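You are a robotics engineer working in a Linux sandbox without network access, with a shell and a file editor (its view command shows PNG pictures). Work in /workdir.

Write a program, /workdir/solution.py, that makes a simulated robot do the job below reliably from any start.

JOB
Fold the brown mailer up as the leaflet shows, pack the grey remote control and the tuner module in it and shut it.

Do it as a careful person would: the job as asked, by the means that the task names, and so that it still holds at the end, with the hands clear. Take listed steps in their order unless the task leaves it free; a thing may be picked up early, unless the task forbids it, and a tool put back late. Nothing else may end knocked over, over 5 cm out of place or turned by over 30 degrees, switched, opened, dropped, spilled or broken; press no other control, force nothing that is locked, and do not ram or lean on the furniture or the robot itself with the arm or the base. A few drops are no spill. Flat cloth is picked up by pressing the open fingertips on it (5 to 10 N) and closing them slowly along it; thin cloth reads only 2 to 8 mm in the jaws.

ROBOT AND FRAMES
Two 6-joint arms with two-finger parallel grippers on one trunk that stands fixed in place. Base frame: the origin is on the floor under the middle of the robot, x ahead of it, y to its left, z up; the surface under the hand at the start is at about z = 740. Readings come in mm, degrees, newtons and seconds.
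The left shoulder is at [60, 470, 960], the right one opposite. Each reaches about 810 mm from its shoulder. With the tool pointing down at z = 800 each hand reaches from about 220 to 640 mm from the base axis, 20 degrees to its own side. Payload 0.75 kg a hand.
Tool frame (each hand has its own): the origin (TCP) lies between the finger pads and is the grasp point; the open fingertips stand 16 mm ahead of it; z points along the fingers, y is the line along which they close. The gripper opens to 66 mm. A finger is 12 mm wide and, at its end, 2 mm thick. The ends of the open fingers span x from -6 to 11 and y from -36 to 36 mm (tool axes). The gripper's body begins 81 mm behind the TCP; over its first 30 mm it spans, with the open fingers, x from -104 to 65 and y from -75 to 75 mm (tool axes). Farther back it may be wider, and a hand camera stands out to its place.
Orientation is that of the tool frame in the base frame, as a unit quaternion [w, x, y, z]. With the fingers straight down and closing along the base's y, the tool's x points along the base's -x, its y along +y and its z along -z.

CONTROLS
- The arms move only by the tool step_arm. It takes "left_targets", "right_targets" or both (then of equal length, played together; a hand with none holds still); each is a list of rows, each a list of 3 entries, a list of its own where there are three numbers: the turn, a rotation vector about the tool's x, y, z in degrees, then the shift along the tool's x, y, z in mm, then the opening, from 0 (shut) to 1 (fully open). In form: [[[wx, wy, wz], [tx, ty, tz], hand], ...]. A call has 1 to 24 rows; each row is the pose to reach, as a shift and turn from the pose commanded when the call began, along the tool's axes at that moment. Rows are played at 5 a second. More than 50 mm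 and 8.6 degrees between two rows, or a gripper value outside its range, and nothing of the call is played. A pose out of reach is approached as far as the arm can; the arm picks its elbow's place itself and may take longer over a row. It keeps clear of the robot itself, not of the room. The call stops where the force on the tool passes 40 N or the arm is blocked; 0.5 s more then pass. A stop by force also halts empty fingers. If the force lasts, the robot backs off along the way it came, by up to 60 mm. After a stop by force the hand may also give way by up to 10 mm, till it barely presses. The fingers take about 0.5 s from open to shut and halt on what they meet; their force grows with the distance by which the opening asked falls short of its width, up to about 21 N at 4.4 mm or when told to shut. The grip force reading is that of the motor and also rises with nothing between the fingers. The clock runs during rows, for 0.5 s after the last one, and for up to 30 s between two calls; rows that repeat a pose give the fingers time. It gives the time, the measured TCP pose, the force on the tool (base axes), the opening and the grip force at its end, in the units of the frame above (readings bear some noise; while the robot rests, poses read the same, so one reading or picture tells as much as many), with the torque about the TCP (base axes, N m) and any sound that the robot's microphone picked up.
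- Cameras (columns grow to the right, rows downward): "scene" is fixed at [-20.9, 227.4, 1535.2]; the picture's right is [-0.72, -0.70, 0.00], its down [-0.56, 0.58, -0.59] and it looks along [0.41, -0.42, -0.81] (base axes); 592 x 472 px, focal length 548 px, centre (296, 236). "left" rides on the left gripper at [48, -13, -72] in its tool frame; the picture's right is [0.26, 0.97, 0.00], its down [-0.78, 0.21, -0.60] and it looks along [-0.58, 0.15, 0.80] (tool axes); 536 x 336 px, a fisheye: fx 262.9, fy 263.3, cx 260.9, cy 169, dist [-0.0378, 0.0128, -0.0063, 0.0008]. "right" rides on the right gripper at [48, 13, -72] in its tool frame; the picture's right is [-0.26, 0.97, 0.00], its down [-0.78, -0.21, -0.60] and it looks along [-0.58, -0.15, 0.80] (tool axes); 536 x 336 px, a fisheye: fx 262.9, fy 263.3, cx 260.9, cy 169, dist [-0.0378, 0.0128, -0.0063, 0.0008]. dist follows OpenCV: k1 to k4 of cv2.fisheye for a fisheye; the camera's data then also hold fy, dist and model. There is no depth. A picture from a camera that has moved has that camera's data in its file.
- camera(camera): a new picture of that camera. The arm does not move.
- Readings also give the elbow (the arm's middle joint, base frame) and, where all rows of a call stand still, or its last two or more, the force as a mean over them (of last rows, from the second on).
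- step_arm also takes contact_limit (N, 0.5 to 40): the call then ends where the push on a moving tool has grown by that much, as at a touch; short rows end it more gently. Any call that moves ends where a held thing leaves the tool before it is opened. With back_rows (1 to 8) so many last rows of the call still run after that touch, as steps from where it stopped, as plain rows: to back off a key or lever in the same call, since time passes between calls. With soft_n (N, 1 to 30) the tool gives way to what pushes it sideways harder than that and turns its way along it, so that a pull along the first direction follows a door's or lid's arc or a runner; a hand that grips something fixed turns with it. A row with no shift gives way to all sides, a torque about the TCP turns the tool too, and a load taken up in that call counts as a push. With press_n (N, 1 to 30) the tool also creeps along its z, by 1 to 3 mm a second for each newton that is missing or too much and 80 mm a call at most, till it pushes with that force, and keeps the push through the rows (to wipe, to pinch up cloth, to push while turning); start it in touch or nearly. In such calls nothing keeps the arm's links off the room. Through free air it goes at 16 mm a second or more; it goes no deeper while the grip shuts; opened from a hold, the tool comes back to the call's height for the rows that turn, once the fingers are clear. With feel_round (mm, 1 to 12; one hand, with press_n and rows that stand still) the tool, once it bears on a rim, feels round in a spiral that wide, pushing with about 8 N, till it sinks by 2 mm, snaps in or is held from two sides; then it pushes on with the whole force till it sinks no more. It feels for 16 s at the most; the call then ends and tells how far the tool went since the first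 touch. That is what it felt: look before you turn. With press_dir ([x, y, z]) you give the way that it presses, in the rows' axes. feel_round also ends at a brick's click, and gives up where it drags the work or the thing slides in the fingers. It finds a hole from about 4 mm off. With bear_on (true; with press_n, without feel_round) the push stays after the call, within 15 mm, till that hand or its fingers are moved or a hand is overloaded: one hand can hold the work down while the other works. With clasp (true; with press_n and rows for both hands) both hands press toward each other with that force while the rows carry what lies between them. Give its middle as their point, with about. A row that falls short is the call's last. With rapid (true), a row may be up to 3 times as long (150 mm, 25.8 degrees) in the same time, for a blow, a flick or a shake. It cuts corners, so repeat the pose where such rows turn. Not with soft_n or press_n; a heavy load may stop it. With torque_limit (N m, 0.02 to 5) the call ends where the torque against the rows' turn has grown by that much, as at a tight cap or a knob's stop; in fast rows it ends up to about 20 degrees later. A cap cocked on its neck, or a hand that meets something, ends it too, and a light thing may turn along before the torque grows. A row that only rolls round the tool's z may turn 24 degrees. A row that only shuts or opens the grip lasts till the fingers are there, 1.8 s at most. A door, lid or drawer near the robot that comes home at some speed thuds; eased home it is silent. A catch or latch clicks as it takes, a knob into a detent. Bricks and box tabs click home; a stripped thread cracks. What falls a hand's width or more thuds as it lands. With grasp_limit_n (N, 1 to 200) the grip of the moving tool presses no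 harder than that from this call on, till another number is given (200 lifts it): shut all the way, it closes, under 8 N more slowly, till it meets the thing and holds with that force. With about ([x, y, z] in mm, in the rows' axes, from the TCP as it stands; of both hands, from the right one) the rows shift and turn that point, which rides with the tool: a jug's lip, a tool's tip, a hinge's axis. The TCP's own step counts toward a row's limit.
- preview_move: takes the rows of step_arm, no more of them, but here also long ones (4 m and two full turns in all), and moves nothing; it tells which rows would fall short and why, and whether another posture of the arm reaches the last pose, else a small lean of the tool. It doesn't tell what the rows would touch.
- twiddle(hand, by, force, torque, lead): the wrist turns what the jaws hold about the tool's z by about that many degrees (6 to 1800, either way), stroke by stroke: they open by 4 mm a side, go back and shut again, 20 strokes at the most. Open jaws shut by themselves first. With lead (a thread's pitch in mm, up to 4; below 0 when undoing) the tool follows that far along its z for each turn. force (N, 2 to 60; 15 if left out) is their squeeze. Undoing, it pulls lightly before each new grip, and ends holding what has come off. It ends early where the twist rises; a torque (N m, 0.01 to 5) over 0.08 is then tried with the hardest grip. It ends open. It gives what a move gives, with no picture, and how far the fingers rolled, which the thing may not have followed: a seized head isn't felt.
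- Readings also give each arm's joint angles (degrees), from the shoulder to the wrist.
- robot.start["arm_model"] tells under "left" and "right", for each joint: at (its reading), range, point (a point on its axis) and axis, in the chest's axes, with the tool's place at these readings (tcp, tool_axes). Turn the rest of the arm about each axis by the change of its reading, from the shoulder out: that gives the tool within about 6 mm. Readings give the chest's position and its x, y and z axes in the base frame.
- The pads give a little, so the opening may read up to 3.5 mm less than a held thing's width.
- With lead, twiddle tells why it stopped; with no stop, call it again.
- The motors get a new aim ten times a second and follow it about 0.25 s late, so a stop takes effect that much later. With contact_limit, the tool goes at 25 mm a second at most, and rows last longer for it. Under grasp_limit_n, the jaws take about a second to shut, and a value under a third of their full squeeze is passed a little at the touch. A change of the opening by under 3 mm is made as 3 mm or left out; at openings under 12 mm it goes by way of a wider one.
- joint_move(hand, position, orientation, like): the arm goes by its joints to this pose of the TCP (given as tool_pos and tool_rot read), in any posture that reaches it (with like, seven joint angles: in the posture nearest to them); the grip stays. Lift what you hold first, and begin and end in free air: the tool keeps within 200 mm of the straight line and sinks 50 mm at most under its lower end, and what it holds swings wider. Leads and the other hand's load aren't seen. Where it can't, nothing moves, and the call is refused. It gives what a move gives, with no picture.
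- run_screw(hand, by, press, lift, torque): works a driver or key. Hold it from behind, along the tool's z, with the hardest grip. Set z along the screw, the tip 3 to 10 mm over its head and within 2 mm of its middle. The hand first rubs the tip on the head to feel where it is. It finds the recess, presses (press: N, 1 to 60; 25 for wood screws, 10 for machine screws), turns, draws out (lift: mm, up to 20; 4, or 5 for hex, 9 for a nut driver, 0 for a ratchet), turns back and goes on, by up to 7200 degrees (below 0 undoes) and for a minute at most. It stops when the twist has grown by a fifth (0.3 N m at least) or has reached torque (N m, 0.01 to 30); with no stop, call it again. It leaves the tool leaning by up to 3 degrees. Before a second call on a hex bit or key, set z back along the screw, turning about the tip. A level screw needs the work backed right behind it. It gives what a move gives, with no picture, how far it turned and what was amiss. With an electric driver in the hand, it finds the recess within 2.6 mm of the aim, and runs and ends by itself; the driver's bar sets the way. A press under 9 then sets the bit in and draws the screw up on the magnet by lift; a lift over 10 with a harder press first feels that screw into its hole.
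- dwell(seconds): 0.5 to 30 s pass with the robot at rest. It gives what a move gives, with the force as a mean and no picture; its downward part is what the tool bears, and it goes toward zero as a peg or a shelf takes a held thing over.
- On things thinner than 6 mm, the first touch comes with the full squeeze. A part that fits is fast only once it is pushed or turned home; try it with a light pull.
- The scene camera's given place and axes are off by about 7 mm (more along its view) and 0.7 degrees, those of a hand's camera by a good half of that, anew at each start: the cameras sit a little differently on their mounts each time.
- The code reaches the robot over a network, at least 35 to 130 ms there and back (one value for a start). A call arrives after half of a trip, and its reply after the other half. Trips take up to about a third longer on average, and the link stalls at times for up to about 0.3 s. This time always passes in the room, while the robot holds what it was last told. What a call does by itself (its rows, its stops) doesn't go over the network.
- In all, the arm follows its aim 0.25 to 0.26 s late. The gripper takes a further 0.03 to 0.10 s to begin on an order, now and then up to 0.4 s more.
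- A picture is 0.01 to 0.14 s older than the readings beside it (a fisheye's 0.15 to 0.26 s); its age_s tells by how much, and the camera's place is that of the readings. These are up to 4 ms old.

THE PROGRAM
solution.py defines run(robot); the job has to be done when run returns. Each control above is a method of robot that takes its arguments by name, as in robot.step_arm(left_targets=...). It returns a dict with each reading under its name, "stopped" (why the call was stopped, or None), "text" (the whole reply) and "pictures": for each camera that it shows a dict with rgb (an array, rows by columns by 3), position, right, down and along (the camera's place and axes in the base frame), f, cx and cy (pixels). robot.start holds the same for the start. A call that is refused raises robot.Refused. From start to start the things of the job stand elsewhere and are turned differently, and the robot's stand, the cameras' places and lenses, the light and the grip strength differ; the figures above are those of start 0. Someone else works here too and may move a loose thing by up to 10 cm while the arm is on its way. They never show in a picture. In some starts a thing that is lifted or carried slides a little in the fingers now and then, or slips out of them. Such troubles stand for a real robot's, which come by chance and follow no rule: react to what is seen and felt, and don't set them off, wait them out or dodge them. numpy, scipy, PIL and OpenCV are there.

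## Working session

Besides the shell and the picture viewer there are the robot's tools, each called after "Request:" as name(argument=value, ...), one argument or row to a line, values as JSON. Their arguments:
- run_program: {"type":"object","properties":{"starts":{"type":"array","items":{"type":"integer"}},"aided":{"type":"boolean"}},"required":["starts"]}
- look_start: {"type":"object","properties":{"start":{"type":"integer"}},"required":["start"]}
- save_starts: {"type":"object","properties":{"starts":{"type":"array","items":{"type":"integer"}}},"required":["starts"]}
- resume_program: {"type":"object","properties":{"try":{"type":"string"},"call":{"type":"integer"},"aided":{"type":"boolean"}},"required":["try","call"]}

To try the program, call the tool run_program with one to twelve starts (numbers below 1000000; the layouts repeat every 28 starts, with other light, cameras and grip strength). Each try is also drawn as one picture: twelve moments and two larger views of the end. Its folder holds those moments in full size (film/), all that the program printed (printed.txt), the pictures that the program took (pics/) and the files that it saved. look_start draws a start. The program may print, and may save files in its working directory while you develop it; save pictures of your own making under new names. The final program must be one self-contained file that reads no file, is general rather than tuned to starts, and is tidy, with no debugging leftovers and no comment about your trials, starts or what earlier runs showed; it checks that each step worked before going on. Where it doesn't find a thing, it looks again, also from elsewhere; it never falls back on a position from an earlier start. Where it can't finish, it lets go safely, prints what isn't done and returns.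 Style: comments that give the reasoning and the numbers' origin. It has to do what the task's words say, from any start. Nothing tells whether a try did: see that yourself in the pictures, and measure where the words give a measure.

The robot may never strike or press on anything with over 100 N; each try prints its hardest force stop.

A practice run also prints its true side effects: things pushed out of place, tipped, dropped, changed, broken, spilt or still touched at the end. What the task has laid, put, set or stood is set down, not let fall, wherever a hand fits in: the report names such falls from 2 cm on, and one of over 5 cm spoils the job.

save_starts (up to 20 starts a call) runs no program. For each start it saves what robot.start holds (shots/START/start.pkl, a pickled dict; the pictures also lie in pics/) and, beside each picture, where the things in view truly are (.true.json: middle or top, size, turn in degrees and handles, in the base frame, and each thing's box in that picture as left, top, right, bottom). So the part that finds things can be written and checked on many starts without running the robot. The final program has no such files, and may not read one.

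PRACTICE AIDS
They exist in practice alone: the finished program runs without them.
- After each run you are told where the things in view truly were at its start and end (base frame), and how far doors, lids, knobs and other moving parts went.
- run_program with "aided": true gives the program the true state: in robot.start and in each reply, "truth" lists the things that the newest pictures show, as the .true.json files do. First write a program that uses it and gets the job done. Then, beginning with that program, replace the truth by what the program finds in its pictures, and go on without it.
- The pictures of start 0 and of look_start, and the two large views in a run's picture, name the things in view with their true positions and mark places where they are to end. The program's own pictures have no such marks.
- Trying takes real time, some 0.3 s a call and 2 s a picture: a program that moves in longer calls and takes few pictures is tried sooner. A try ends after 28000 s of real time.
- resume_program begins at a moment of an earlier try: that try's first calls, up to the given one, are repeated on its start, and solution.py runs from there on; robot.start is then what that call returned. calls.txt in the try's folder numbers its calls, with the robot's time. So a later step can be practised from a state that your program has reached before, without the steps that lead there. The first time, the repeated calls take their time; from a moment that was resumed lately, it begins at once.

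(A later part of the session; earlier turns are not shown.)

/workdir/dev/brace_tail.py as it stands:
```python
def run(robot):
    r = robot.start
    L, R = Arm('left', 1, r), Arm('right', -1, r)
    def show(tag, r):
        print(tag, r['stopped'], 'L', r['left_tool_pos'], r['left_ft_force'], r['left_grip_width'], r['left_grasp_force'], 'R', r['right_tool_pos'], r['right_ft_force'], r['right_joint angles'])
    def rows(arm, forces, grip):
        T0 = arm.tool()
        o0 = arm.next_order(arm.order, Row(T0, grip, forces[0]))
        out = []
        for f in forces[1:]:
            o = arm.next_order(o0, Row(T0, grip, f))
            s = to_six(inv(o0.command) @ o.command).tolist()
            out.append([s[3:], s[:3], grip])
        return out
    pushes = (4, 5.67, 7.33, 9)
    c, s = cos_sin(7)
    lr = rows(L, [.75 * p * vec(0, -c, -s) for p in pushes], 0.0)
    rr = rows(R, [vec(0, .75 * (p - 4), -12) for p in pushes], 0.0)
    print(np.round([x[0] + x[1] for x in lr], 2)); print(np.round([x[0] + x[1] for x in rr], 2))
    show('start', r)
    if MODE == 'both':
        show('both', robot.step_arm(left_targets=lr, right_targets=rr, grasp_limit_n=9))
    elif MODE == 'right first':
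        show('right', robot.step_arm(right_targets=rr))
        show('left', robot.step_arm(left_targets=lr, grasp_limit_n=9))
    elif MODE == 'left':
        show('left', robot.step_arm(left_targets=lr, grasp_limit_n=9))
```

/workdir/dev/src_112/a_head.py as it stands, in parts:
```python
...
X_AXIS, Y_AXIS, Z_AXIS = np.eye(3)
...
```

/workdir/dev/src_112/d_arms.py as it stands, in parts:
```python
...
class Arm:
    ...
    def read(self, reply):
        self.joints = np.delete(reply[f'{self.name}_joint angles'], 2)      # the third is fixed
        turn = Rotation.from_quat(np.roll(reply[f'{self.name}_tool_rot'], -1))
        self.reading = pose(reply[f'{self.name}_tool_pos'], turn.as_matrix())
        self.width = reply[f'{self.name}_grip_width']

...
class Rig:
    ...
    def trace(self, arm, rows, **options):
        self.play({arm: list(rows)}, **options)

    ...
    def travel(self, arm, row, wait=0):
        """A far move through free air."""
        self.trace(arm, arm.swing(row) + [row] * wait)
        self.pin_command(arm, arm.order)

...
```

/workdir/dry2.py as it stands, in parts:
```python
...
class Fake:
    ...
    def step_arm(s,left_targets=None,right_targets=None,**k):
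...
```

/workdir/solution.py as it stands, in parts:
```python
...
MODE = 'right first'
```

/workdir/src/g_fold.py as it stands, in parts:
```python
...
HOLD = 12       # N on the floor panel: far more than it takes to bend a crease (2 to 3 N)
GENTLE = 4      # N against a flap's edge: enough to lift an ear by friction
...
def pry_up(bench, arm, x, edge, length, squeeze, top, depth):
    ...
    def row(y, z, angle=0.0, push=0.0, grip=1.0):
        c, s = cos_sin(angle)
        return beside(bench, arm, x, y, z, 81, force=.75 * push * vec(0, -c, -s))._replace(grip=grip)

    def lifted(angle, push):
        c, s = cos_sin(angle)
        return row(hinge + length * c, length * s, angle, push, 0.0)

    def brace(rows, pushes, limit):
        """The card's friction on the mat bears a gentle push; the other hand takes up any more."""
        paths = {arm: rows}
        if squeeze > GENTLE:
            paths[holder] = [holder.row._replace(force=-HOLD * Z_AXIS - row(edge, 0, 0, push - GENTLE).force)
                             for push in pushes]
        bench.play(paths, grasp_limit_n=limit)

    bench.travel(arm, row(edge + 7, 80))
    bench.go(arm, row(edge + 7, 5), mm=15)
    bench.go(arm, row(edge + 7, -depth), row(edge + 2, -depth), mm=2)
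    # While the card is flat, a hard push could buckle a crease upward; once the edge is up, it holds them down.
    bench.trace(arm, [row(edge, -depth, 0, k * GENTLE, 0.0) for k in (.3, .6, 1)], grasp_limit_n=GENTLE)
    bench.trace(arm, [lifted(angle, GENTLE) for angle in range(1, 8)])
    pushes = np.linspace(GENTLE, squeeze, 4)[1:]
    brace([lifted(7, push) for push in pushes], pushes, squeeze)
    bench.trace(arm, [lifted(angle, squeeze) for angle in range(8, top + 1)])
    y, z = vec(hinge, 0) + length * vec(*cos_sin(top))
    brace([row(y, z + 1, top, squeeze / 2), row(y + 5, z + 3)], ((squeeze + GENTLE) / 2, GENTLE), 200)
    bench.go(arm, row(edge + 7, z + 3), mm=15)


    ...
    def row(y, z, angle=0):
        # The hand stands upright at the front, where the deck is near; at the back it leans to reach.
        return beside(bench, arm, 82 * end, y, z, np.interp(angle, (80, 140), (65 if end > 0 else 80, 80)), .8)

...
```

Request:
resume_program(
  try="121_start132",
  call=153,
)

```text
start 132: the program ran to its end; ended at 288 s after 2 calls; force stops 0; side effects: mailer is still touched; mailer left inner is still touched; picture: runs/126_start132/film.png
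truly, at the start (base frame, mm): brown mailer middle [378.0, -158.0, 741.0], turned -57.0 degrees; grey remote control middle [566.0, -400.0, 749.0], turned 11.0 degrees; brown mailer inside top [381.0, -156.0, 743.0], turned -57.0 degrees; tuner module middle [533.0, 161.0, 748.0], turned 36.0 degrees; brown mailer right front ear middle [369.0, -301.0, 741.0], turned to -0.0 degrees (shut 90.0, open 0.0); brown mailer right outer wall middle [445.0, -262.0, 741.0], turned to -0.0 degrees (shut 90.0, open 0.0); brown mailer right wall top middle [464.0, -290.0, 741.0], turned to 0.0 degrees (shut 90.0, open 0.0); brown mailer right inner wall middle [482.0, -318.0, 741.0], turned to 0.0 degrees (shut 90.0, open 0.0); caddy middle [480.0, 483.0, 754.0], turned -90.0 degrees; brown mailer front wall middle [305.0, -205.0, 741.0], turned to 0.0 degrees (shut 90.0, open 0.0); brown mailer right back ear middle [512.0, -208.0, 741.0], turned to 0.0 degrees (shut 90.0, open 0.0); brown mailer back wall middle [451.0, -111.0, 741.0], turned to -0.0 degrees (shut 90.0, open 0.0); lens brush middle [375.0, 327.0, 789.0], turned -90.0 degrees; air blower middle [450.0, 327.0, 796.0], turned -90.0 degrees; brown mailer left front ear middle [243.0, -109.0, 741.0], turned to -0.0 degrees (shut 90.0, open 0.0); brown mailer right lid wing middle [580.0, -151.0, 741.0], turned to 0.0 degrees (shut 90.0, open 0.0)
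truly, at the end (base frame, mm): brown mailer middle [383.0, -14.0, 741.0], turned -89.0 degrees; grey remote control middle [570.0, -420.0, 749.0], turned -5.0 degrees; brown mailer inside top [387.0, -14.0, 743.0], turned -89.0 degrees; tuner module middle [554.0, 201.0, 748.0], turned 6.0 degrees; brown mailer left inner wall middle [379.0, 177.0, 745.0], turned to -0.0 degrees (shut 90.0, open 0.0); brown mailer left wall top middle [379.0, 144.0, 744.0], turned to 0.3 degrees (shut 90.0, open 0.0); brown mailer left outer wall middle [380.0, 110.0, 743.0], turned to 2.1 degrees (shut 90.0, open 0.0); brown mailer right outer wall middle [385.0, -138.0, 742.0], turned to 0.0 degrees (shut 90.0, open 0.0); brown mailer front wall middle [296.0, -15.0, 742.0], turned to 0.0 degrees (shut 90.0, open 0.0); brown mailer back wall middle [470.0, -12.0, 741.0], turned to 0.0 degrees (shut 90.0, open 0.0); brown mailer right front ear middle [299.0, -130.0, 742.0], turned to 0.0 degrees (shut 90.0, open 0.0); brown mailer right wall top middle [386.0, -171.0, 742.0], turned to 0.4 degrees (shut 90.0, open 0.0); brown mailer right back ear middle [471.0, -127.0, 742.0], turned to 0.0 degrees (shut 90.0, open 0.0); brown mailer left back ear middle [466.0, 82.0, 766.0], turned to 81.3 degrees (shut 90.0, open 0.0); brown mailer left front ear middle [295.0, 78.0, 766.0], turned to 82.7 degrees (shut 90.0, open 0.0); brown mailer right inner wall middle [386.0, -205.0, 742.0], turned to -0.0 degrees (shut 90.0, open 0.0)
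truly, parts that move: brown mailer right front ear turns from 90 (shut) to 0 (open) degrees: -0 at the start, -0 to -0 on the way, 0 at the end; brown mailer right outer wall turns from 90 (shut) to 0 (open) degrees: -0 at the start, -0 to -0 on the way, 0 at the end; brown mailer right wall top turns from 90 (shut) to 0 (open) degrees: 0 at the start, 0 to 0.4 on the way, 0.4 at the end; brown mailer right inner wall turns from 90 (shut) to 0 (open) degrees: 0 at the start, 0 to 0 on the way, -0 at the end; brown mailer front wall turns from 90 (shut) to 0 (open) degrees: 0 at the start, 0 to 0 on the way, 0 at the end; brown mailer right back ear turns from 90 (shut) to 0 (open) degrees: 0 at the start, 0 to 0 on the way, 0 at the end; brown mailer back wall turns from 90 (shut) to 0 (open) degrees: -0 at the start, -0 to -0 on the way, 0 at the end; brown mailer left front ear turns from 90 (shut) to 0 (open) degrees: -0 at the start, -0 to 82.7 on the way, 82.7 at the end
[[  0.52   0.14  -0.08   2.98  -4.73   0.25]
 [  1.04   0.29  -0.16   5.99  -9.41   0.47]
 [  1.56   0.45  -0.24   9.06 -14.08   0.67]]
[[ 1.30e-01  4.10e-01  1.00e-02  4.86e+00 -2.75e+00  9.20e-01]
 [ 2.60e-01  8.30e-01  3.00e-02  9.68e+00 -5.54e+00  1.81e+00]
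 [ 4.00e-01  1.24e+00  4.00e-02  1.45e+01 -8.39e+00  2.69e+00]]
start None L [380.0, 182.4, 765.6] [2.0, 7.5, -6.0] 58.7 3.8 R [379.4, -59.5, 758.7] [-3.3, -4.4, 21.6] [44.4, 40.4, 0.0, 95.9, 44.6, 29.9, 94.1]
right None L [380.0, 182.4, 765.9] [1.6, 6.7, -5.6] 58.9 3.7 R [379.3, -58.8, 758.8] [-0.5, -7.5, 18.5] [44.3, 40.5, 0.0, 96.0, 45.9, 29.9, 93.6]
left None L [380.3, 181.8, 766.7] [3.3, 12.9, -5.4] 59.1 9.2 R [379.5, -59.1, 758.7] [-0.6, -9.7, 20.9] [44.2, 40.5, 0.0, 96.0, 46.0, 29.9, 93.6]
```

```bash
cd /workdir && cat src/[a-d]_*.py dev/brace_tail.py > solution.py; echo "MODE = 'both'" >> solution.py
```

```text
(no output)
```

Request:
resume_program(
  try="121_start132",
  call=153,
)

```text
start 132: the program ran to its end; ended at 287 s after 1 calls; force stops 1, the hardest at 40 N; side effects: mailer is still touched; picture: runs/127_start132/film.png
truly, at the start (base frame, mm): brown mailer middle [378.0, -158.0, 741.0], turned -57.0 degrees; grey remote control middle [566.0, -400.0, 749.0], turned 11.0 degrees; brown mailer inside top [381.0, -156.0, 743.0], turned -57.0 degrees; tuner module middle [533.0, 161.0, 748.0], turned 36.0 degrees; brown mailer right front ear middle [369.0, -301.0, 741.0], turned to -0.0 degrees (shut 90.0, open 0.0); brown mailer right outer wall middle [445.0, -262.0, 741.0], turned to -0.0 degrees (shut 90.0, open 0.0); brown mailer right wall top middle [464.0, -290.0, 741.0], turned to 0.0 degrees (shut 90.0, open 0.0); brown mailer right inner wall middle [482.0, -318.0, 741.0], turned to 0.0 degrees (shut 90.0, open 0.0); caddy middle [480.0, 483.0, 754.0], turned -90.0 degrees; brown mailer front wall middle [305.0, -205.0, 741.0], turned to 0.0 degrees (shut 90.0, open 0.0); brown mailer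 right back ear middle [512.0, -208.0, 741.0], turned to 0.0 degrees (shut 90.0, open 0.0); brown mailer back wall middle [451.0, -111.0, 741.0], turned to -0.0 degrees (shut 90.0, open 0.0); lens brush middle [375.0, 327.0, 789.0], turned -90.0 degrees; air blower middle [450.0, 327.0, 796.0], turned -90.0 degrees; brown mailer left front ear middle [243.0, -109.0, 741.0], turned to -0.0 degrees (shut 90.0, open 0.0); brown mailer right lid wing middle [580.0, -151.0, 741.0], turned to 0.0 degrees (shut 90.0, open 0.0)
truly, at the end (base frame, mm): brown mailer middle [384.0, -19.0, 741.0], turned -88.0 degrees; grey remote control middle [570.0, -420.0, 749.0], turned -5.0 degrees; brown mailer inside top [388.0, -19.0, 743.0], turned -88.0 degrees; tuner module middle [554.0, 201.0, 748.0], turned 6.0 degrees; brown mailer left inner wall middle [378.0, 172.0, 744.0], turned to 0.6 degrees (shut 90.0, open 0.0); brown mailer left wall top middle [379.0, 139.0, 742.0], turned to 0.9 degrees (shut 90.0, open 0.0); brown mailer left outer wall middle [380.0, 105.0, 742.0], turned to 0.7 degrees (shut 90.0, open 0.0); brown mailer right outer wall middle [388.0, -143.0, 742.0], turned to 0.1 degrees (shut 90.0, open 0.0); brown mailer front wall middle [297.0, -22.0, 742.0], turned to 0.3 degrees (shut 90.0, open 0.0); brown mailer back wall middle [471.0, -16.0, 742.0], turned to 0.2 degrees (shut 90.0, open 0.0); brown mailer right front ear middle [302.0, -136.0, 742.0], turned to 0.0 degrees (shut 90.0, open 0.0); brown mailer right back ear middle [473.0, -131.0, 742.0], turned to 0.0 degrees (shut 90.0, open 0.0); brown mailer right wall top middle [389.0, -177.0, 742.0], turned to 0.3 degrees (shut 90.0, open 0.0); brown mailer left back ear middle [466.0, 78.0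, 766.0], turned to 81.1 degrees (shut 90.0, open 0.0); brown mailer left front ear middle [295.0, 72.0, 766.0], turned to 82.5 degrees (shut 90.0, open 0.0); brown mailer right inner wall middle [390.0, -210.0, 742.0], turned to 0.0 degrees (shut 90.0, open 0.0)
truly, parts that move: brown mailer right front ear turns from 90 (shut) to 0 (open) degrees: -0 at the start, -0 to -0 on the way, 0 at the end; brown mailer right outer wall turns from 90 (shut) to 0 (open) degrees: -0 at the start, -0 to 0.1 on the way, 0.1 at the end; brown mailer right wall top turns from 90 (shut) to 0 (open) degrees: 0 at the start, 0 to 0.4 on the way, 0.3 at the end; brown mailer right inner wall turns from 90 (shut) to 0 (open) degrees: 0 at the start, 0 to 0 on the way, 0 at the end; brown mailer front wall turns from 90 (shut) to 0 (open) degrees: 0 at the start, 0 to 0.3 on the way, 0.3 at the end; brown mailer right back ear turns from 90 (shut) to 0 (open) degrees: 0 at the start, 0 to 0 on the way, 0 at the end; brown mailer back wall turns from 90 (shut) to 0 (open) degrees: -0 at the start, -0 to 0.2 on the way, 0.2 at the end; brown mailer left front ear turns from 90 (shut) to 0 (open) degrees: -0 at the start, -0 to 82.7 on the way, 82.5 at the end
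[[  0.52   0.14  -0.08   2.98  -4.73   0.25]
 [  1.04   0.29  -0.16   5.99  -9.41   0.47]
 [  1.56   0.45  -0.24   9.06 -14.08   0.67]]
[[ 1.30e-01  4.10e-01  1.00e-02  4.86e+00 -2.75e+00  9.20e-01]
 [ 2.60e-01  8.30e-01  3.00e-02  9.68e+00 -5.54e+00  1.81e+00]
 [ 4.00e-01  1.24e+00  4.00e-02  1.45e+01 -8.39e+00  2.69e+00]]
start None L [380.0, 182.4, 765.6] [2.0, 7.5, -6.0] 58.7 3.8 R [379.4, -59.5, 758.7] [-3.3, -4.4, 21.6] [44.4, 40.4, 0.0, 95.9, 44.6, 29.9, 94.1]
both stopped in row 3 (right hand): the force on the tool passed its limit at 40 N (the readings are from after the stop); the commanded pose is now the measured one L [378.9, 179.8, 766.6] [-1.8, 0.2, -0.5] 55.2 0.1 R [380.6, -59.5, 759.3] [0.2, -0.3, 0.3] [44.1, 40.4, 0.0, 96.0, 45.8, 29.9, 94.0]
```

```bash
cd /workdir && cat >> dev/brace_tail.py <<'EOF'
    elif MODE == 'right limit':
        show('right limit', robot.step_arm(right_targets=rr, grasp_limit_n=9))
EOF
cat src/[a-d]_*.py dev/brace_tail.py > solution.py; echo "MODE = 'right limit'" >> solution.py
```

```text
(no output)
```

Request:
resume_program(
  try="121_start132",
  call=153,
)

```text
start 132: the program ran to its end; ended at 287 s after 1 calls; force stops 0; side effects: mailer is still touched; mailer left inner is still touched; picture: runs/128_start132/film.png
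truly, at the start (base frame, mm): brown mailer middle [378.0, -158.0, 741.0], turned -57.0 degrees; grey remote control middle [566.0, -400.0, 749.0], turned 11.0 degrees; brown mailer inside top [381.0, -156.0, 743.0], turned -57.0 degrees; tuner module middle [533.0, 161.0, 748.0], turned 36.0 degrees; brown mailer right front ear middle [369.0, -301.0, 741.0], turned to -0.0 degrees (shut 90.0, open 0.0); brown mailer right outer wall middle [445.0, -262.0, 741.0], turned to -0.0 degrees (shut 90.0, open 0.0); brown mailer right wall top middle [464.0, -290.0, 741.0], turned to 0.0 degrees (shut 90.0, open 0.0); brown mailer right inner wall middle [482.0, -318.0, 741.0], turned to 0.0 degrees (shut 90.0, open 0.0); caddy middle [480.0, 483.0, 754.0], turned -90.0 degrees; brown mailer front wall middle [305.0, -205.0, 741.0], turned to 0.0 degrees (shut 90.0, open 0.0); brown mailer right back ear middle [512.0, -208.0, 741.0], turned to 0.0 degrees (shut 90.0, open 0.0); brown mailer back wall middle [451.0, -111.0, 741.0], turned to -0.0 degrees (shut 90.0, open 0.0); lens brush middle [375.0, 327.0, 789.0], turned -90.0 degrees; air blower middle [450.0, 327.0, 796.0], turned -90.0 degrees; brown mailer left front ear middle [243.0, -109.0, 741.0], turned to -0.0 degrees (shut 90.0, open 0.0); brown mailer right lid wing middle [580.0, -151.0, 741.0], turned to 0.0 degrees (shut 90.0, open 0.0)
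truly, at the end (base frame, mm): brown mailer middle [382.0, -13.0, 741.0], turned -89.0 degrees; grey remote control middle [570.0, -420.0, 749.0], turned -5.0 degrees; brown mailer inside top [386.0, -13.0, 743.0], turned -89.0 degrees; tuner module middle [554.0, 201.0, 748.0], turned 6.0 degrees; brown mailer left inner wall middle [379.0, 178.0, 745.0], turned to -0.0 degrees (shut 90.0, open 0.0); brown mailer left wall top middle [379.0, 144.0, 744.0], turned to 0.3 degrees (shut 90.0, open 0.0); brown mailer left outer wall middle [380.0, 111.0, 743.0], turned to 2.0 degrees (shut 90.0, open 0.0); brown mailer right outer wall middle [385.0, -137.0, 742.0], turned to 0.0 degrees (shut 90.0, open 0.0); brown mailer front wall middle [296.0, -15.0, 742.0], turned to 0.0 degrees (shut 90.0, open 0.0); brown mailer back wall middle [470.0, -12.0, 741.0], turned to 0.0 degrees (shut 90.0, open 0.0); brown mailer right front ear middle [299.0, -130.0, 742.0], turned to 0.0 degrees (shut 90.0, open 0.0); brown mailer right wall top middle [385.0, -171.0, 742.0], turned to 0.4 degrees (shut 90.0, open 0.0); brown mailer right back ear middle [470.0, -127.0, 742.0], turned to 0.0 degrees (shut 90.0, open 0.0); brown mailer left back ear middle [466.0, 82.0, 766.0], turned to 81.3 degrees (shut 90.0, open 0.0); brown mailer left front ear middle [295.0, 78.0, 766.0], turned to 82.7 degrees (shut 90.0, open 0.0); brown mailer right inner wall middle [386.0, -204.0, 742.0], turned to -0.0 degrees (shut 90.0, open 0.0)
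truly, parts that move: brown mailer right front ear turns from 90 (shut) to 0 (open) degrees: -0 at the start, -0 to -0 on the way, 0 at the end; brown mailer right outer wall turns from 90 (shut) to 0 (open) degrees: -0 at the start, -0 to -0 on the way, 0 at the end; brown mailer right wall top turns from 90 (shut) to 0 (open) degrees: 0 at the start, 0 to 0.4 on the way, 0.4 at the end; brown mailer right inner wall turns from 90 (shut) to 0 (open) degrees: 0 at the start, 0 to 0 on the way, -0 at the end; brown mailer front wall turns from 90 (shut) to 0 (open) degrees: 0 at the start, 0 to 0 on the way, 0 at the end; brown mailer right back ear turns from 90 (shut) to 0 (open) degrees: 0 at the start, 0 to 0 on the way, 0 at the end; brown mailer back wall turns from 90 (shut) to 0 (open) degrees: -0 at the start, -0 to -0 on the way, 0 at the end; brown mailer left front ear turns from 90 (shut) to 0 (open) degrees: -0 at the start, -0 to 82.7 on the way, 82.7 at the end
[[  0.52   0.14  -0.08   2.98  -4.73   0.25]
 [  1.04   0.29  -0.16   5.99  -9.41   0.47]
 [  1.56   0.45  -0.24   9.06 -14.08   0.67]]
[[ 1.30e-01  4.10e-01  1.00e-02  4.86e+00 -2.75e+00  9.20e-01]
 [ 2.60e-01  8.30e-01  3.00e-02  9.68e+00 -5.54e+00  1.81e+00]
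 [ 4.00e-01  1.24e+00  4.00e-02  1.45e+01 -8.39e+00  2.69e+00]]
start None L [380.0, 182.4, 765.6] [2.0, 7.5, -6.0] 58.7 3.8 R [379.4, -59.5, 758.7] [-3.3, -4.4, 21.6] [44.4, 40.4, 0.0, 95.9, 44.6, 29.9, 94.1]
right limit None L [380.0, 182.4, 765.9] [1.6, 6.7, -5.6] 58.9 3.7 R [379.3, -58.8, 758.8] [-0.5, -7.5, 18.5] [44.3, 40.5, 0.0, 96.0, 45.9, 29.9, 93.6]
```

```bash
cd /workdir && sed -i 's/    pushes = (4, 5.67, 7.33, 9)/    pushes = np.linspace(4, 9, N + 1)/' dev/brace_tail.py && sed -i '/print(np.round/d' dev/brace_tail.py
cat src/[a-d]_*.py dev/brace_tail.py > solution.py; echo "MODE = 'both'; N = 6" >> solution.py
```

```text
(no output)
```

Request:
resume_program(
  try="121_start132",
  call=153,
)

```text
start 132: the program ran to its end; ended at 288 s after 1 calls; force stops 1, the hardest at 40 N; side effects: none; picture: runs/129_start132/film.png
truly, at the start (base frame, mm): brown mailer middle [378.0, -158.0, 741.0], turned -57.0 degrees; grey remote control middle [566.0, -400.0, 749.0], turned 11.0 degrees; brown mailer inside top [381.0, -156.0, 743.0], turned -57.0 degrees; tuner module middle [533.0, 161.0, 748.0], turned 36.0 degrees; brown mailer right front ear middle [369.0, -301.0, 741.0], turned to -0.0 degrees (shut 90.0, open 0.0); brown mailer right outer wall middle [445.0, -262.0, 741.0], turned to -0.0 degrees (shut 90.0, open 0.0); brown mailer right wall top middle [464.0, -290.0, 741.0], turned to 0.0 degrees (shut 90.0, open 0.0); brown mailer right inner wall middle [482.0, -318.0, 741.0], turned to 0.0 degrees (shut 90.0, open 0.0); caddy middle [480.0, 483.0, 754.0], turned -90.0 degrees; brown mailer front wall middle [305.0, -205.0, 741.0], turned to 0.0 degrees (shut 90.0, open 0.0); brown mailer right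 back ear middle [512.0, -208.0, 741.0], turned to 0.0 degrees (shut 90.0, open 0.0); brown mailer back wall middle [451.0, -111.0, 741.0], turned to -0.0 degrees (shut 90.0, open 0.0); lens brush middle [375.0, 327.0, 789.0], turned -90.0 degrees; air blower middle [450.0, 327.0, 796.0], turned -90.0 degrees; brown mailer left front ear middle [243.0, -109.0, 741.0], turned to -0.0 degrees (shut 90.0, open 0.0); brown mailer right lid wing middle [580.0, -151.0, 741.0], turned to 0.0 degrees (shut 90.0, open 0.0)
truly, at the end (base frame, mm): brown mailer middle [383.0, -17.0, 741.0], turned -89.0 degrees; grey remote control middle [570.0, -420.0, 749.0], turned -5.0 degrees; brown mailer inside top [387.0, -17.0, 743.0], turned -89.0 degrees; tuner module middle [554.0, 201.0, 748.0], turned 6.0 degrees; brown mailer left inner wall middle [380.0, 174.0, 746.0], turned to 0.5 degrees (shut 90.0, open 0.0); brown mailer left wall top middle [380.0, 140.0, 744.0], turned to 0.8 degrees (shut 90.0, open 0.0); brown mailer left outer wall middle [381.0, 107.0, 743.0], turned to 2.0 degrees (shut 90.0, open 0.0); brown mailer right outer wall middle [386.0, -141.0, 742.0], turned to 0.4 degrees (shut 90.0, open 0.0); brown mailer front wall middle [297.0, -19.0, 742.0], turned to 0.3 degrees (shut 90.0, open 0.0); brown mailer back wall middle [471.0, -16.0, 741.0], turned to -0.0 degrees (shut 90.0, open 0.0); brown mailer right front ear middle [300.0, -134.0, 742.0], turned to 0.0 degrees (shut 90.0, open 0.0); brown mailer right back ear middle [471.0, -131.0, 742.0], turned to 0.0 degrees (shut 90.0, open 0.0); brown mailer right wall top middle [387.0, -175.0, 742.0], turned to 0.3 degrees (shut 90.0, open 0.0); brown mailer left back ear middle [467.0, 78.0, 766.0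], turned to 81.2 degrees (shut 90.0, open 0.0); brown mailer left front ear middle [296.0, 74.0, 766.0], turned to 82.6 degrees (shut 90.0, open 0.0); brown mailer right inner wall middle [387.0, -208.0, 742.0], turned to -0.0 degrees (shut 90.0, open 0.0)
truly, parts that move: brown mailer right front ear turns from 90 (shut) to 0 (open) degrees: -0 at the start, -0 to -0 on the way, 0 at the end; brown mailer right outer wall turns from 90 (shut) to 0 (open) degrees: -0 at the start, -0 to 0.4 on the way, 0.4 at the end; brown mailer right wall top turns from 90 (shut) to 0 (open) degrees: 0 at the start, 0 to 0.4 on the way, 0.3 at the end; brown mailer right inner wall turns from 90 (shut) to 0 (open) degrees: 0 at the start, 0 to 0 on the way, -0 at the end; brown mailer front wall turns from 90 (shut) to 0 (open) degrees: 0 at the start, 0 to 0.3 on the way, 0.3 at the end; brown mailer right back ear turns from 90 (shut) to 0 (open) degrees: 0 at the start, 0 to 0 on the way, 0 at the end; brown mailer back wall turns from 90 (shut) to 0 (open) degrees: -0 at the start, -0 to -0 on the way, -0 at the end; brown mailer left front ear turns from 90 (shut) to 0 (open) degrees: -0 at the start, -0 to 82.7 on the way, 82.6 at the end
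start None L [380.0, 182.4, 765.6] [2.0, 7.5, -6.0] 58.7 3.8 R [379.4, -59.5, 758.7] [-3.3, -4.4, 21.6] [44.4, 40.4, 0.0, 95.9, 44.6, 29.9, 94.1]
both stopped in row 6 (right hand): the force on the tool passed its limit at 40 N (the readings are from after the stop); the commanded pose is now the measured one L [381.0, 182.2, 766.8] [1.3, -1.0, -0.4] 51.8 0.3 R [380.8, -59.8, 759.2] [-1.0, -1.7, -0.1] [44.1, 40.4, 0.0, 95.9, 45.4, 30.0, 94.1]
```

```bash
cd /workdir && cat >> dev/brace_tail.py <<'EOF'
    elif MODE == 'sum':
        show('right', robot.step_arm(right_targets=rr))
        show('left', robot.step_arm(left_targets=lr, grasp_limit_n=9))
        zero = [[[0, 0, 0], [0, 0, 0], 0.0]] * 3
        show('both still', robot.step_arm(left_targets=zero, right_targets=zero))
        tiny = [[[0, 0, 0], [0, -.5 * k, 0], 0.0] for k in (1, 2, 3)]
        tiny_r = [[[0, 0, 0], [.5 * k, 0, 0], 0.0] for k in (1, 2, 3)]
        show('left tiny', robot.step_arm(left_targets=tiny))
        show('right tiny', robot.step_arm(right_targets=tiny_r))
        show('both tiny', robot.step_arm(left_targets=tiny, right_targets=tiny_r))
EOF
cat src/[a-d]_*.py dev/brace_tail.py > solution.py; echo "MODE = 'sum'; N = 3" >> solution.py
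```

```text
(no output)
```

Request:
resume_program(
  try="121_start132",
  call=153,
)

```text
start 132: the program ran to its end; ended at 293 s after 6 calls; force stops 0; side effects: mailer is still touched; mailer left inner is still touched; picture: runs/130_start132/film.png
truly, at the start (base frame, mm): brown mailer middle [378.0, -158.0, 741.0], turned -57.0 degrees; grey remote control middle [566.0, -400.0, 749.0], turned 11.0 degrees; brown mailer inside top [381.0, -156.0, 743.0], turned -57.0 degrees; tuner module middle [533.0, 161.0, 748.0], turned 36.0 degrees; brown mailer right front ear middle [369.0, -301.0, 741.0], turned to -0.0 degrees (shut 90.0, open 0.0); brown mailer right outer wall middle [445.0, -262.0, 741.0], turned to -0.0 degrees (shut 90.0, open 0.0); brown mailer right wall top middle [464.0, -290.0, 741.0], turned to 0.0 degrees (shut 90.0, open 0.0); brown mailer right inner wall middle [482.0, -318.0, 741.0], turned to 0.0 degrees (shut 90.0, open 0.0); caddy middle [480.0, 483.0, 754.0], turned -90.0 degrees; brown mailer front wall middle [305.0, -205.0, 741.0], turned to 0.0 degrees (shut 90.0, open 0.0); brown mailer right back ear middle [512.0, -208.0, 741.0], turned to 0.0 degrees (shut 90.0, open 0.0); brown mailer back wall middle [451.0, -111.0, 741.0], turned to -0.0 degrees (shut 90.0, open 0.0); lens brush middle [375.0, 327.0, 789.0], turned -90.0 degrees; air blower middle [450.0, 327.0, 796.0], turned -90.0 degrees; brown mailer left front ear middle [243.0, -109.0, 741.0], turned to -0.0 degrees (shut 90.0, open 0.0); brown mailer right lid wing middle [580.0, -151.0, 741.0], turned to 0.0 degrees (shut 90.0, open 0.0)
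truly, at the end (base frame, mm): brown mailer middle [383.0, -14.0, 741.0], turned -89.0 degrees; grey remote control middle [570.0, -420.0, 749.0], turned -5.0 degrees; brown mailer inside top [387.0, -14.0, 743.0], turned -89.0 degrees; tuner module middle [554.0, 201.0, 748.0], turned 6.0 degrees; brown mailer left inner wall middle [379.0, 177.0, 746.0], turned to -0.0 degrees (shut 90.0, open 0.0); brown mailer left wall top middle [379.0, 144.0, 744.0], turned to 0.3 degrees (shut 90.0, open 0.0); brown mailer left outer wall middle [380.0, 110.0, 743.0], turned to 2.5 degrees (shut 90.0, open 0.0); brown mailer right outer wall middle [385.0, -138.0, 742.0], turned to 0.0 degrees (shut 90.0, open 0.0); brown mailer front wall middle [296.0, -16.0, 742.0], turned to 0.0 degrees (shut 90.0, open 0.0); brown mailer back wall middle [470.0, -12.0, 741.0], turned to 0.0 degrees (shut 90.0, open 0.0); brown mailer right front ear middle [300.0, -131.0, 742.0], turned to 0.0 degrees (shut 90.0, open 0.0); brown mailer right wall top middle [386.0, -172.0, 742.0], turned to 0.4 degrees (shut 90.0, open 0.0); brown mailer right back ear middle [471.0, -127.0, 742.0], turned to 0.0 degrees (shut 90.0, open 0.0); brown mailer left back ear middle [466.0, 81.0, 766.0], turned to 81.3 degrees (shut 90.0, open 0.0); brown mailer left front ear middle [295.0, 77.0, 766.0], turned to 82.7 degrees (shut 90.0, open 0.0); brown mailer right inner wall middle [387.0, -205.0, 742.0], turned to -0.0 degrees (shut 90.0, open 0.0)
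truly, parts that move: brown mailer right front ear turns from 90 (shut) to 0 (open) degrees: -0 at the start, -0 to -0 on the way, 0 at the end; brown mailer right outer wall turns from 90 (shut) to 0 (open) degrees: -0 at the start, -0 to -0 on the way, 0 at the end; brown mailer right wall top turns from 90 (shut) to 0 (open) degrees: 0 at the start, 0 to 0.4 on the way, 0.4 at the end; brown mailer right inner wall turns from 90 (shut) to 0 (open) degrees: 0 at the start, 0 to 0 on the way, -0 at the end; brown mailer front wall turns from 90 (shut) to 0 (open) degrees: 0 at the start, 0 to 0 on the way, 0 at the end; brown mailer right back ear turns from 90 (shut) to 0 (open) degrees: 0 at the start, 0 to 0 on the way, 0 at the end; brown mailer back wall turns from 90 (shut) to 0 (open) degrees: -0 at the start, -0 to -0 on the way, 0 at the end; brown mailer left front ear turns from 90 (shut) to 0 (open) degrees: -0 at the start, -0 to 82.7 on the way, 82.7 at the end
start None L [380.0, 182.4, 765.6] [2.0, 7.5, -6.0] 58.7 3.8 R [379.4, -59.5, 758.7] [-3.3, -4.4, 21.6] [44.4, 40.4, 0.0, 95.9, 44.6, 29.9, 94.1]
right None L [380.0, 182.4, 765.9] [1.6, 6.7, -5.6] 58.9 3.7 R [379.3, -58.7, 758.8] [-0.4, -7.4, 18.5] [44.3, 40.5, 0.0, 96.0, 45.9, 29.9, 93.7]
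left None L [380.3, 181.8, 766.7] [3.3, 12.9, -5.4] 59.1 9.2 R [379.6, -59.0, 758.7] [-0.7, -9.8, 20.9] [44.2, 40.5, 0.0, 96.0, 46.0, 29.9, 93.7]
both still None L [380.3, 181.8, 766.9] [4.0, 13.6, -5.0] 59.1 8.3 R [379.6, -59.0, 758.7] [-1.1, -8.3, 20.5] [44.2, 40.5, 0.0, 96.0, 46.0, 29.9, 93.7]
left tiny None L [380.3, 181.7, 767.1] [1.1, 17.0, -3.0] 59.1 9.1 R [379.6, -59.1, 758.7] [-0.6, -8.7, 19.7] [44.2, 40.5, 0.0, 96.0, 46.0, 29.9, 93.7]
right tiny None L [380.5, 181.5, 767.4] [-0.1, 16.6, -3.1] 59.1 8.5 R [380.1, -59.4, 758.9] [-3.1, -10.4, 19.0] [44.2, 40.5, 0.0, 96.0, 45.8, 29.9, 94.1]
both tiny None L [380.5, 181.3, 767.7] [-2.2, 20.2, -2.4] 59.1 8.2 R [380.1, -59.5, 759.0] [-5.6, -13.1, 20.6] [44.2, 40.5, 0.0, 95.9, 45.6, 29.9, 94.4]
```

```bash
cd /workdir && ls runs | grep -c . ; for d in runs/0[89]* runs/1[01]* runs/120*; do [ -f $d/say.txt ] || continue; n=$(grep -c "passed its limit" $d/say.txt); p=$(grep -c "prepare_" $d/say.txt); [ $n -gt 0 ] && echo "$d $n $(grep 'passed its limit' $d/say.txt | head -2 | cut -c1-150 | tr '\n' '|')"; done | tail -40; echo; grep -l "prepare_right" runs/0[89]*/say.txt runs/1[012]*/say.txt | wc -l; cat src/probe.py | head -70
```

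```text
180
runs/081_start8 2 #291 STOP stopped in row 3 (left hand): the force on the tool passed its limit at 40 N (the readings|#291 FAIL ['lock_left:1360', 'lock_side:1291', 'roll_side:1276', 'trace:693', 'play:1657', 'play:668', 'after_stop:687'] Trouble('stopped in row 3 (le|
runs/086_start1 2 #131 STOP stopped in row 2 (left hand): the force on the tool passed its limit at 43 N (the readings|#131 FAIL ['prepare_left:1295', 'prepare_side:1157', 'crease_ear:1130', 'pry_up:1117', 'play:1695', 'play:668', 'after_stop:687'] Trouble('stopped in |
runs/086_start15 2 #289 STOP stopped in row 2 (right hand): the force on the tool passed its limit at 40 N (the reading|#289 FAIL ['lock_left:1357', 'lock_side:1288', 'roll_side:1278', 'trace:693', 'play:1695', 'play:668', 'after_stop:687'] Trouble('stopped in row 2 (ri|
runs/086_start3 2 #203 STOP stopped in row 16 (left hand): the force on the tool passed its limit at 40 N (the reading|#203 FAIL ['prepare_right:1301', 'prepare_side:1159', 'pry_up:1120', 'trace:693', 'play:1695', 'play:668', 'after_stop:687'] Trouble('stopped in row 1|
runs/090_start0 2 #273 STOP stopped in row 3 (right hand): the force on the tool passed its limit at 40 N (t|#273 FAIL ['lock_right:1366', 'lock_side:1319', 'roll_side:1304', 'trace:697', 'play:1727', 'play:668', 'after_stop:691'] Trouble('stopped in row 3 (r|
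runs/090_start1 2 #263 STOP stopped in row 4 (right hand): the force on the tool passed its limit at 40 N (t|#263 FAIL ['lock_right:1366', 'lock_side:1319', 'roll_side:1304', 'trace:697', 'play:1727', 'play:668', 'after_stop:691'] Trouble('stopped in row 4 (r|
runs/090_start15 2 #257 STOP stopped in row 3 (right hand): the force on the tool passed its limit at 40 N (t|#257 FAIL ['lock_right:1366', 'lock_side:1319', 'roll_side:1304', 'trace:697', 'play:1727', 'play:668', 'after_stop:691'] Trouble('stopped in row 3 (r|
runs/090_start3 2 #278 STOP stopped in row 4 (right hand): the force on the tool passed its limit at 40 N (t|#278 FAIL ['lock_right:1366', 'lock_side:1319', 'roll_side:1304', 'trace:697', 'play:1727', 'play:668', 'after_stop:691'] Trouble('stopped in row 4 (r|
runs/091_start3 2 #278 STOP stopped in row 4 (right hand): the force on the tool passed its limit at 40 N (t|#278 FAIL ['lock_right:1366', 'lock_side:1319', 'roll_side:1304', 'trace:697', 'play:1727', 'play:668', 'after_stop:691'] Trouble('stopped in row 4 (r|
runs/095_start43 14 #267 STOP stopped in row 8 (right hand): the force on the tool passed its limit at 40 N (t|#305 STOP stopped in row 2 (right hand): the force on the tool passed its limit at 40 N (t|
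runs/097_start43 3 #267 STOP stopped in row 8 (right hand): the force on the tool passed its limit at 40 N (t|#280 STOP stopped in row 5 (right hand): the force on the tool passed its limit at 50 N (t|
runs/099_start43 8 #272 STOP stopped in row 8 (right hand): the force on the tool passed its limit at 40 N (t|#284 STOP stopped in row 8 (right hand): the force on the tool passed its limit at 40 N (t|
runs/109_start39 2 #175 STOP stopped in row 2 (left hand): the force on the tool passed its limit at 40 N (th|#175 TROUBLE ['prepare_right:1273', 'prepare_side:1257', 'crease_ear:1233', 'pry_up:1215', 'play:1994', 'play:677', 'after_stop:704'] Trouble('stopped|
runs/110_start38 2 #462 STOP stopped in row 12 (left hand): the force on the tool passed its limit at 40 N (t|#556 STOP stopped in row 12 (left hand): the force on the tool passed its limit at 40 N (t|

45


# ============================ development probe (not part of the final program)
import pickle, copy, inspect, traceback, time, os, sys
np.set_printoptions(precision=1, suppress=True, linewidth=250)
TN = {n: 'brown mailer ' + {'front': 'front wall', 'back': 'back wall', 'lid': 'lid', 'tuck': 'tuck flap'}.get(
    n, n.replace('outer', 'outer wall').replace('top', 'wall top').replace('inner', 'inner wall').replace('wing', 'lid wing')) for n in list(PANELS)[1:]}
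def short(n): return ''.join(w[0] for w in n.split()[:-1]) + n.split()[-1][:3] if ' ' in n else n
class Spy:
    def __init__(s, robot):
        s.robot, s.start, s.Refused = robot, robot.start, robot.Refused
        s.moves = []; s.n = 0; s.ang = {}; s.B = None; s.things = {}; s.lines = []; s.log = []; s.states = {}; s.shown = {}; s.last = robot.start; s.t0 = time.time(); s.note(robot.start)
    def note(s, r):
        T = r.get('truth')
        if T:
            T = {t['name']: t for t in (T['things'] if isinstance(T, dict) else T)}; s.things.update(T)
            s.ang.update({n: T[k]['now'] for n, k in TN.items() if k in T}); m = T.get('brown mailer')
            if m: s.B = on_table(*m['centre'][:2], m['yaw'] + 90)
        return r
    def call(s, f, k):
        r = s.note(getattr(s.robot, f)(**k)); s.n += 1
        if f != 'camera': s.last = r
        if r.get('stopped'): s.say('STOP', r['stopped'][:80])
        if r.get('heard'): s.say('HEARD', r['heard'])
        for key in r:
            if 'out of reach' in key: s.say('REACH', key[:6], str(r[key])[:150])
        return r
    def step_arm(s, **k): return s.call('step_arm', k)
    def joint_move(s, **k): s.say('. sync', k['hand']); return s.call('joint_move', k)
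    def camera(s, **k): return s.call('camera', k)
    def dwell(s, **k): return s.call('dwell', k)
    def say(s, *a): s.lines.append(f'#{s.n} ' + ' '.join(str(np.round(x, 1)) if isinstance(x, (np.ndarray, float)) else str(x) for x in a))
    def changes(s):
        now = {k: round(v) for k, v in s.ang.items()}; out = ' '.join(f'{short(k)}={v}' for k, v in now.items() if abs(v - s.shown.get(k, 0)) > 1)
        s.shown.update({k: v for k, v in now.items() if abs(v - s.shown.get(k, 0)) > 1})
        if s.B is not None:
            b = vec(*s.B[:2, 3], yaw_of(s.B)).round().astype(int)
            if abs(b - s.shown.get('B', 0)).max() > 1: s.shown['B'] = b; out += f' B{b}'
        return out
def caller():
    skip = ('caller', 'play', 'trace', 'go', 'travel', 'grip', 'press', 'rise', 'park', 'carry', 'step', 'pin_command', 'look', 'survey', 'measure', 'play2', 'wrapped', '<genexpr>', '<listcomp>')
    f = inspect.currentframe()
    while f.f_code.co_name in skip: f = f.f_back
    return f'{f.f_code.co_name}:{f.f_lineno - f.f_code.co_firstlineno}'
def wrap(cls, name):
    def deco(g):
        f = cls[name] if isinstance(cls, dict) else getattr(cls, name)
        def wrapped(*a, **k): return g(f, *a, **k)
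        cls.__setitem__(name, wrapped) if isinstance(cls, dict) else setattr(cls, name, wrapped)
    return deco
@wrap(Rig, 'play')
def play(f, b, paths, *a, **k):
    s = b.robot
    if hasattr(type(s.robot), 'check'): s.robot.check(b, b.orders_for(paths), caller())
    try: return f(b, paths, *a, **k)
    finally:
        for arm in paths:
            q = arm.solve(arm.reading); o = arm.order
            if q is not None: s.moves.append((s.n, arm.name, caller(), o.joints, o.lead, arm.solve(o.command), q, o.row.force))
        for arm in list(paths)[:2 if any(f.function == 'tuck_in' for f in inspect.stack(0)) else 1]:
          if b.B is not None: s.say('.', caller(), arm.name[0], b.tip(arm), 'e', (b.tip(arm) - arm.mirror @ apply(inv(b.B) @ arm.row.pose, TIP)).round().astype(int), 'F', (arm.mirror @ b.B[:3, :3].T @ s.last[arm.name + '_ft_force']).round().astype(int), 'w', arm.width, 'o', int(norm(s.last[b.other(arm).name + '_ft_force'])), s.changes())
@wrap(Rig, 'look')
def look(f, b, arm=None):
    s = b.robot; v = f(b, arm); v.arm = arm
    s.log.append(dict(n=s.n, cam=arm.name if arm else 'scene', by=caller(), picture=v.picture, camera=v.camera, seen=v.seen > 0, B=b.B, angles=dict(b.angles), tB=s.B, tang=dict(s.ang), things={k: t for k, t in s.things.items() if 'mailer' not in k}, goods=dict(b.goods)))
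    return v
def off(s, B): return None if s.B is None else vec(*(inv(s.B) @ B)[:2, 3], yaw_of(inv(s.B) @ B))
FITS = []
@wrap(Fit, '__init__')
def fit_init(f, self, *a): f(self, *a); FITS.append(self)
```

```bash
cd /workdir && python3 - <<'EOF'
p='src/g_fold.py'
s=open(p).read()
old=s[s.index("    def brace(rows, pushes, limit):"):s.index("    bench.travel(arm, row(edge + 7, 80))")]
new='''    def brace(*pushes):
        """The card's friction on the mat bears a gentle push; the other hand takes up any more.

        The hands take turns, since moving against each other they can set off the robot's force stop.
        """
        if squeeze > GENTLE:
            bench.trace(holder, [holder.row._replace(force=-HOLD * Z_AXIS - row(edge, 0, 0, push - GENTLE).force)
                                 for push in pushes])

'''
s=s.replace(old,new)
s=s.replace("""    brace([lifted(7, push) for push in pushes], pushes, squeeze)
""","""    brace(*pushes)
    bench.trace(arm, [lifted(7, push) for push in pushes], grasp_limit_n=squeeze)
""")
s=s.replace("""    brace([row(y, z + 1, top, squeeze / 2), row(y + 5, z + 3)], ((squeeze + GENTLE) / 2, GENTLE), 200)
""","""    bench.trace(arm, [row(y, z + 1, top, squeeze / 2), row(y + 5, z + 3)], grasp_limit_n=200)
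    brace((squeeze + GENTLE) / 2, GENTLE)
""")
open(p,'w').write(s)
EOF
sed -n '/^def pry_up/,/^def crease_ear/p' src/g_fold.py; ./mk.sh prepare_right; MARGIN=25 EDGE=265 python3 dry2.py prepare_left 376 -10 0 | tail -3; cat rs.sh; sed -n 70,120p src/probe.py
```

```text
def pry_up(bench, arm, x, edge, length, squeeze, top, depth):
    """Lift a side flap off the table by its edge, to the angle top.

    No finger fits under flat card. So the outer pad stands on the table, aiming depth under it; the
    jaws press it against the edge with a set force, and it rises, taking the edge along by friction.
    The inner finger stays in the air, and the other hand takes up the push.
    """
    holder, hinge = bench.other(arm), edge - length

    def row(y, z, angle=0.0, push=0.0, grip=1.0):
        c, s = cos_sin(angle)
        return beside(bench, arm, x, y, z, 81, force=.75 * push * vec(0, -c, -s))._replace(grip=grip)

    def lifted(angle, push):
        c, s = cos_sin(angle)
        return row(hinge + length * c, length * s, angle, push, 0.0)

    def brace(*pushes):
        """The card's friction on the mat bears a gentle push; the other hand takes up any more.

        The hands take turns, since moving against each other they can set off the robot's force stop.
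        """
        if squeeze > GENTLE:
            bench.trace(holder, [holder.row._replace(force=-HOLD * Z_AXIS - row(edge, 0, 0, push - GENTLE).force)
                                 for push in pushes])

    bench.travel(arm, row(edge + 7, 80))
    bench.go(arm, row(edge + 7, 5), mm=15)
    bench.go(arm, row(edge + 7, -depth), row(edge + 2, -depth), mm=2)
    # While the card is flat, a hard push could buckle a crease upward; once the edge is up, it holds them down.
    bench.trace(arm, [row(edge, -depth, 0, k * GENTLE, 0.0) for k in (.3, .6, 1)], grasp_limit_n=GENTLE)
    bench.trace(arm, [lifted(angle, GENTLE) for angle in range(1, 8)])
    pushes = np.linspace(GENTLE, squeeze, 4)[1:]
    brace(*pushes)
    bench.trace(arm, [lifted(7, push) for push in pushes], grasp_limit_n=squeeze)
    bench.trace(arm, [lifted(angle, squeeze) for angle in range(8, top + 1)])
    y, z = vec(hinge, 0) + length * vec(*cos_sin(top))
    bench.trace(arm, [row(y, z + 1, top, squeeze / 2), row(y + 5, z + 3)], grasp_limit_n=200)
    brace((squeeze + GENTLE) / 2, GENTLE)
    bench.go(arm, row(edge + 7, z + 3), mm=15)


def crease_ear(bench, arm, name, depth):
   slide_tray:3 ['crease_left'] rbody rwin:-3
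ok
364 calls 875.8 s
#!/bin/bash
# rs.sh N [grep pattern]: say.txt of the last N runs (headline lines only unless a pattern is given)
cd /workdir
for d in $(ls -d runs/* | tail -${1:-1}); do echo "== $d"; if [ -n "$2" ]; then grep -E "$2" $d/say.txt; else grep -vE '^#[0-9]+ \. ' $d/say.txt; fi | cut -c1-${W:-170}; done
def fit_init(f, self, *a): f(self, *a); FITS.append(self)
def fit_says(): x = FITS[-1]; return f'n{x.count} s{x.share:.2f} e{x.error:.2f}'
@wrap(Bench, 'measure')
def measure(f, b, view, B):
    scans = list(b.doubts); ok = f(b, view, B); s = b.robot; s.log[-1].update(fitB=b.B, fit=dict(b.angles), ok=ok, scans=scans)
    s.say('SURVEY', caller(), view.arm.name[0], ok, fit_says(), 'B', vec(*b.B[:2, 3], yaw_of(b.B)).round(), 'off', off(s, b.B), ' '.join(f'{short(k)}={v:.0f}/{s.ang.get(k, -99):.0f}' for k, v in b.angles.items() if (abs(v - s.ang.get(k, v)) > 5 or k in (scans or ()))))
    return ok
@wrap(Bench, 'fit_errors')
def fit_errors(f, b): m = f(b); b.robot.say('. cal', b.sightings[-1].arm.name[0], fit_says(), 'misfit', m, 'off', off(b.robot, b.B)); return m
@wrap(globals(), 'fit_block')
def _fit_block(f, view, T, size):
    R, fit = f(view, T, size); s = SPY[0]; t = s.things.get('tuner module' if size[0] == 40 else 'grey remote control')
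    s.say('BLOCK', caller(), fit_says(), vec(*R[:2, 3], yaw_of(R)).round(), 'off', t and vec(*(R[:2, 3] - t['centre'][:2]), (yaw_of(R) - t['yaw'] + 90) % 180 - 90)); return R, fit
@wrap(globals(), 'find_block')
def _find_block(f, view, size, *a):
    sc, T = f(view, size, *a); SPY[0].say('. find', size[1], f'{sc:.2f}', vec(*T[:2, 3], yaw_of(T)).round()); return sc, T
@wrap(globals(), 'map_table')
def _map_table(f, b, v): f(b, v); b.robot.say('MAP room', b.room, 'edge', b.left_edge)
@wrap(globals(), 'free_spot')
def _free_spot(f, b, *a): r = f(b, *a); b.robot.say('SPOT', a[0], vec(*r)); return r
SPY = []
def freeze(b):
    return dict(known={a.name: a.command_known for a in b.arms}, B=b.B, angles=dict(b.angles), goods=dict(b.goods), places=list(b.places), sightings=[(x.arm.name, *x[1:]) for x in b.sightings], more={k: copy.deepcopy(v) for k, v in vars(b).items() if k not in ('robot', 'movers', 'arms', 'left', 'right', 'sightings', 'B', 'angles', 'goods', 'places')},
                arms=[(a.errors, tuple(a.order.row), tuple(a.order[1:])) for a in b.arms], spy=(b.robot.n, dict(b.robot.ang), b.robot.B, dict(b.robot.things)), last={k: v for k, v in b.robot.last.items() if k != 'pictures'})
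def thaw(b, st):
    b.B, b.angles, b.goods, b.places = st['B'], dict(st['angles']), dict(st['goods']), list(st['places']); vars(b).update(st['more'])
    b.sightings = [Sighting(getattr(b, x[0]), *x[1:]) for x in st['sightings']]
    for a, (e, row, rest) in zip(b.arms, st['arms']): a.errors = e; a.command_known = st.get('known', {}).get(a.name, True); a.order = Order(Row(*row), *rest)
    s = b.robot; s.n, s.ang, s.B, s.things = st['spy']
@wrap(globals(), 'retreat')
def _retreat(f, b):
    e = sys.exc_info()[1]; b.robot.say('TROUBLE', [f'{x.name}:{x.lineno}' for x in traceback.extract_tb(e.__traceback__) if x.name != 'wrapped'][1:], repr(e)[:130]); print(b.robot.lines[-1][-150:])
    if STRICT: raise KeyError('strict')
    f(b)
STRICT = False
def run(robot):
    s = Spy(robot); SPY[:] = [s]; b = Bench(s); names = [f.__name__ for f, _ in STEPS]; first = 0
    try:
        if RESUME:
            thaw(b, pickle.load(open(f'/workdir/runs/{RESUME[0]}/states.pkl', 'rb'))[RESUME[1]]); first = names.index(RESUME[1]) + 1
        if hasattr(type(robot), 'prepare'): first = robot.prepare(b, names, first)
        for f, _ in STEPS[first:]:
            why = attempt(b, f)
            if why: s.say('GAVE UP', f.__name__, why); print(s.lines[-1]); return
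            s.states[f.__name__] = freeze(b); s.say('MARK', f.__name__, 't', s.last.get('t'), f'real {time.time() - s.t0:.0f}', s.changes())
            if f.__name__ == UNTIL: break
        print('ok')
    except Exception as e:
        s.say('FAIL', [f'{x.name}:{x.lineno}' for x in traceback.extract_tb(e.__traceback__) if x.name != 'wrapped'][1:], repr(e)); print(s.lines[-1][-150:])
    finally:
        open('say.txt', 'w').write('\n'.join(s.lines) + '\n'); pickle.dump(s.moves, open('moves.pkl', 'wb')); pickle.dump(s.log, open('log.pkl', 'wb')); pickle.dump(s.states, open('states.pkl', 'wb'))
```

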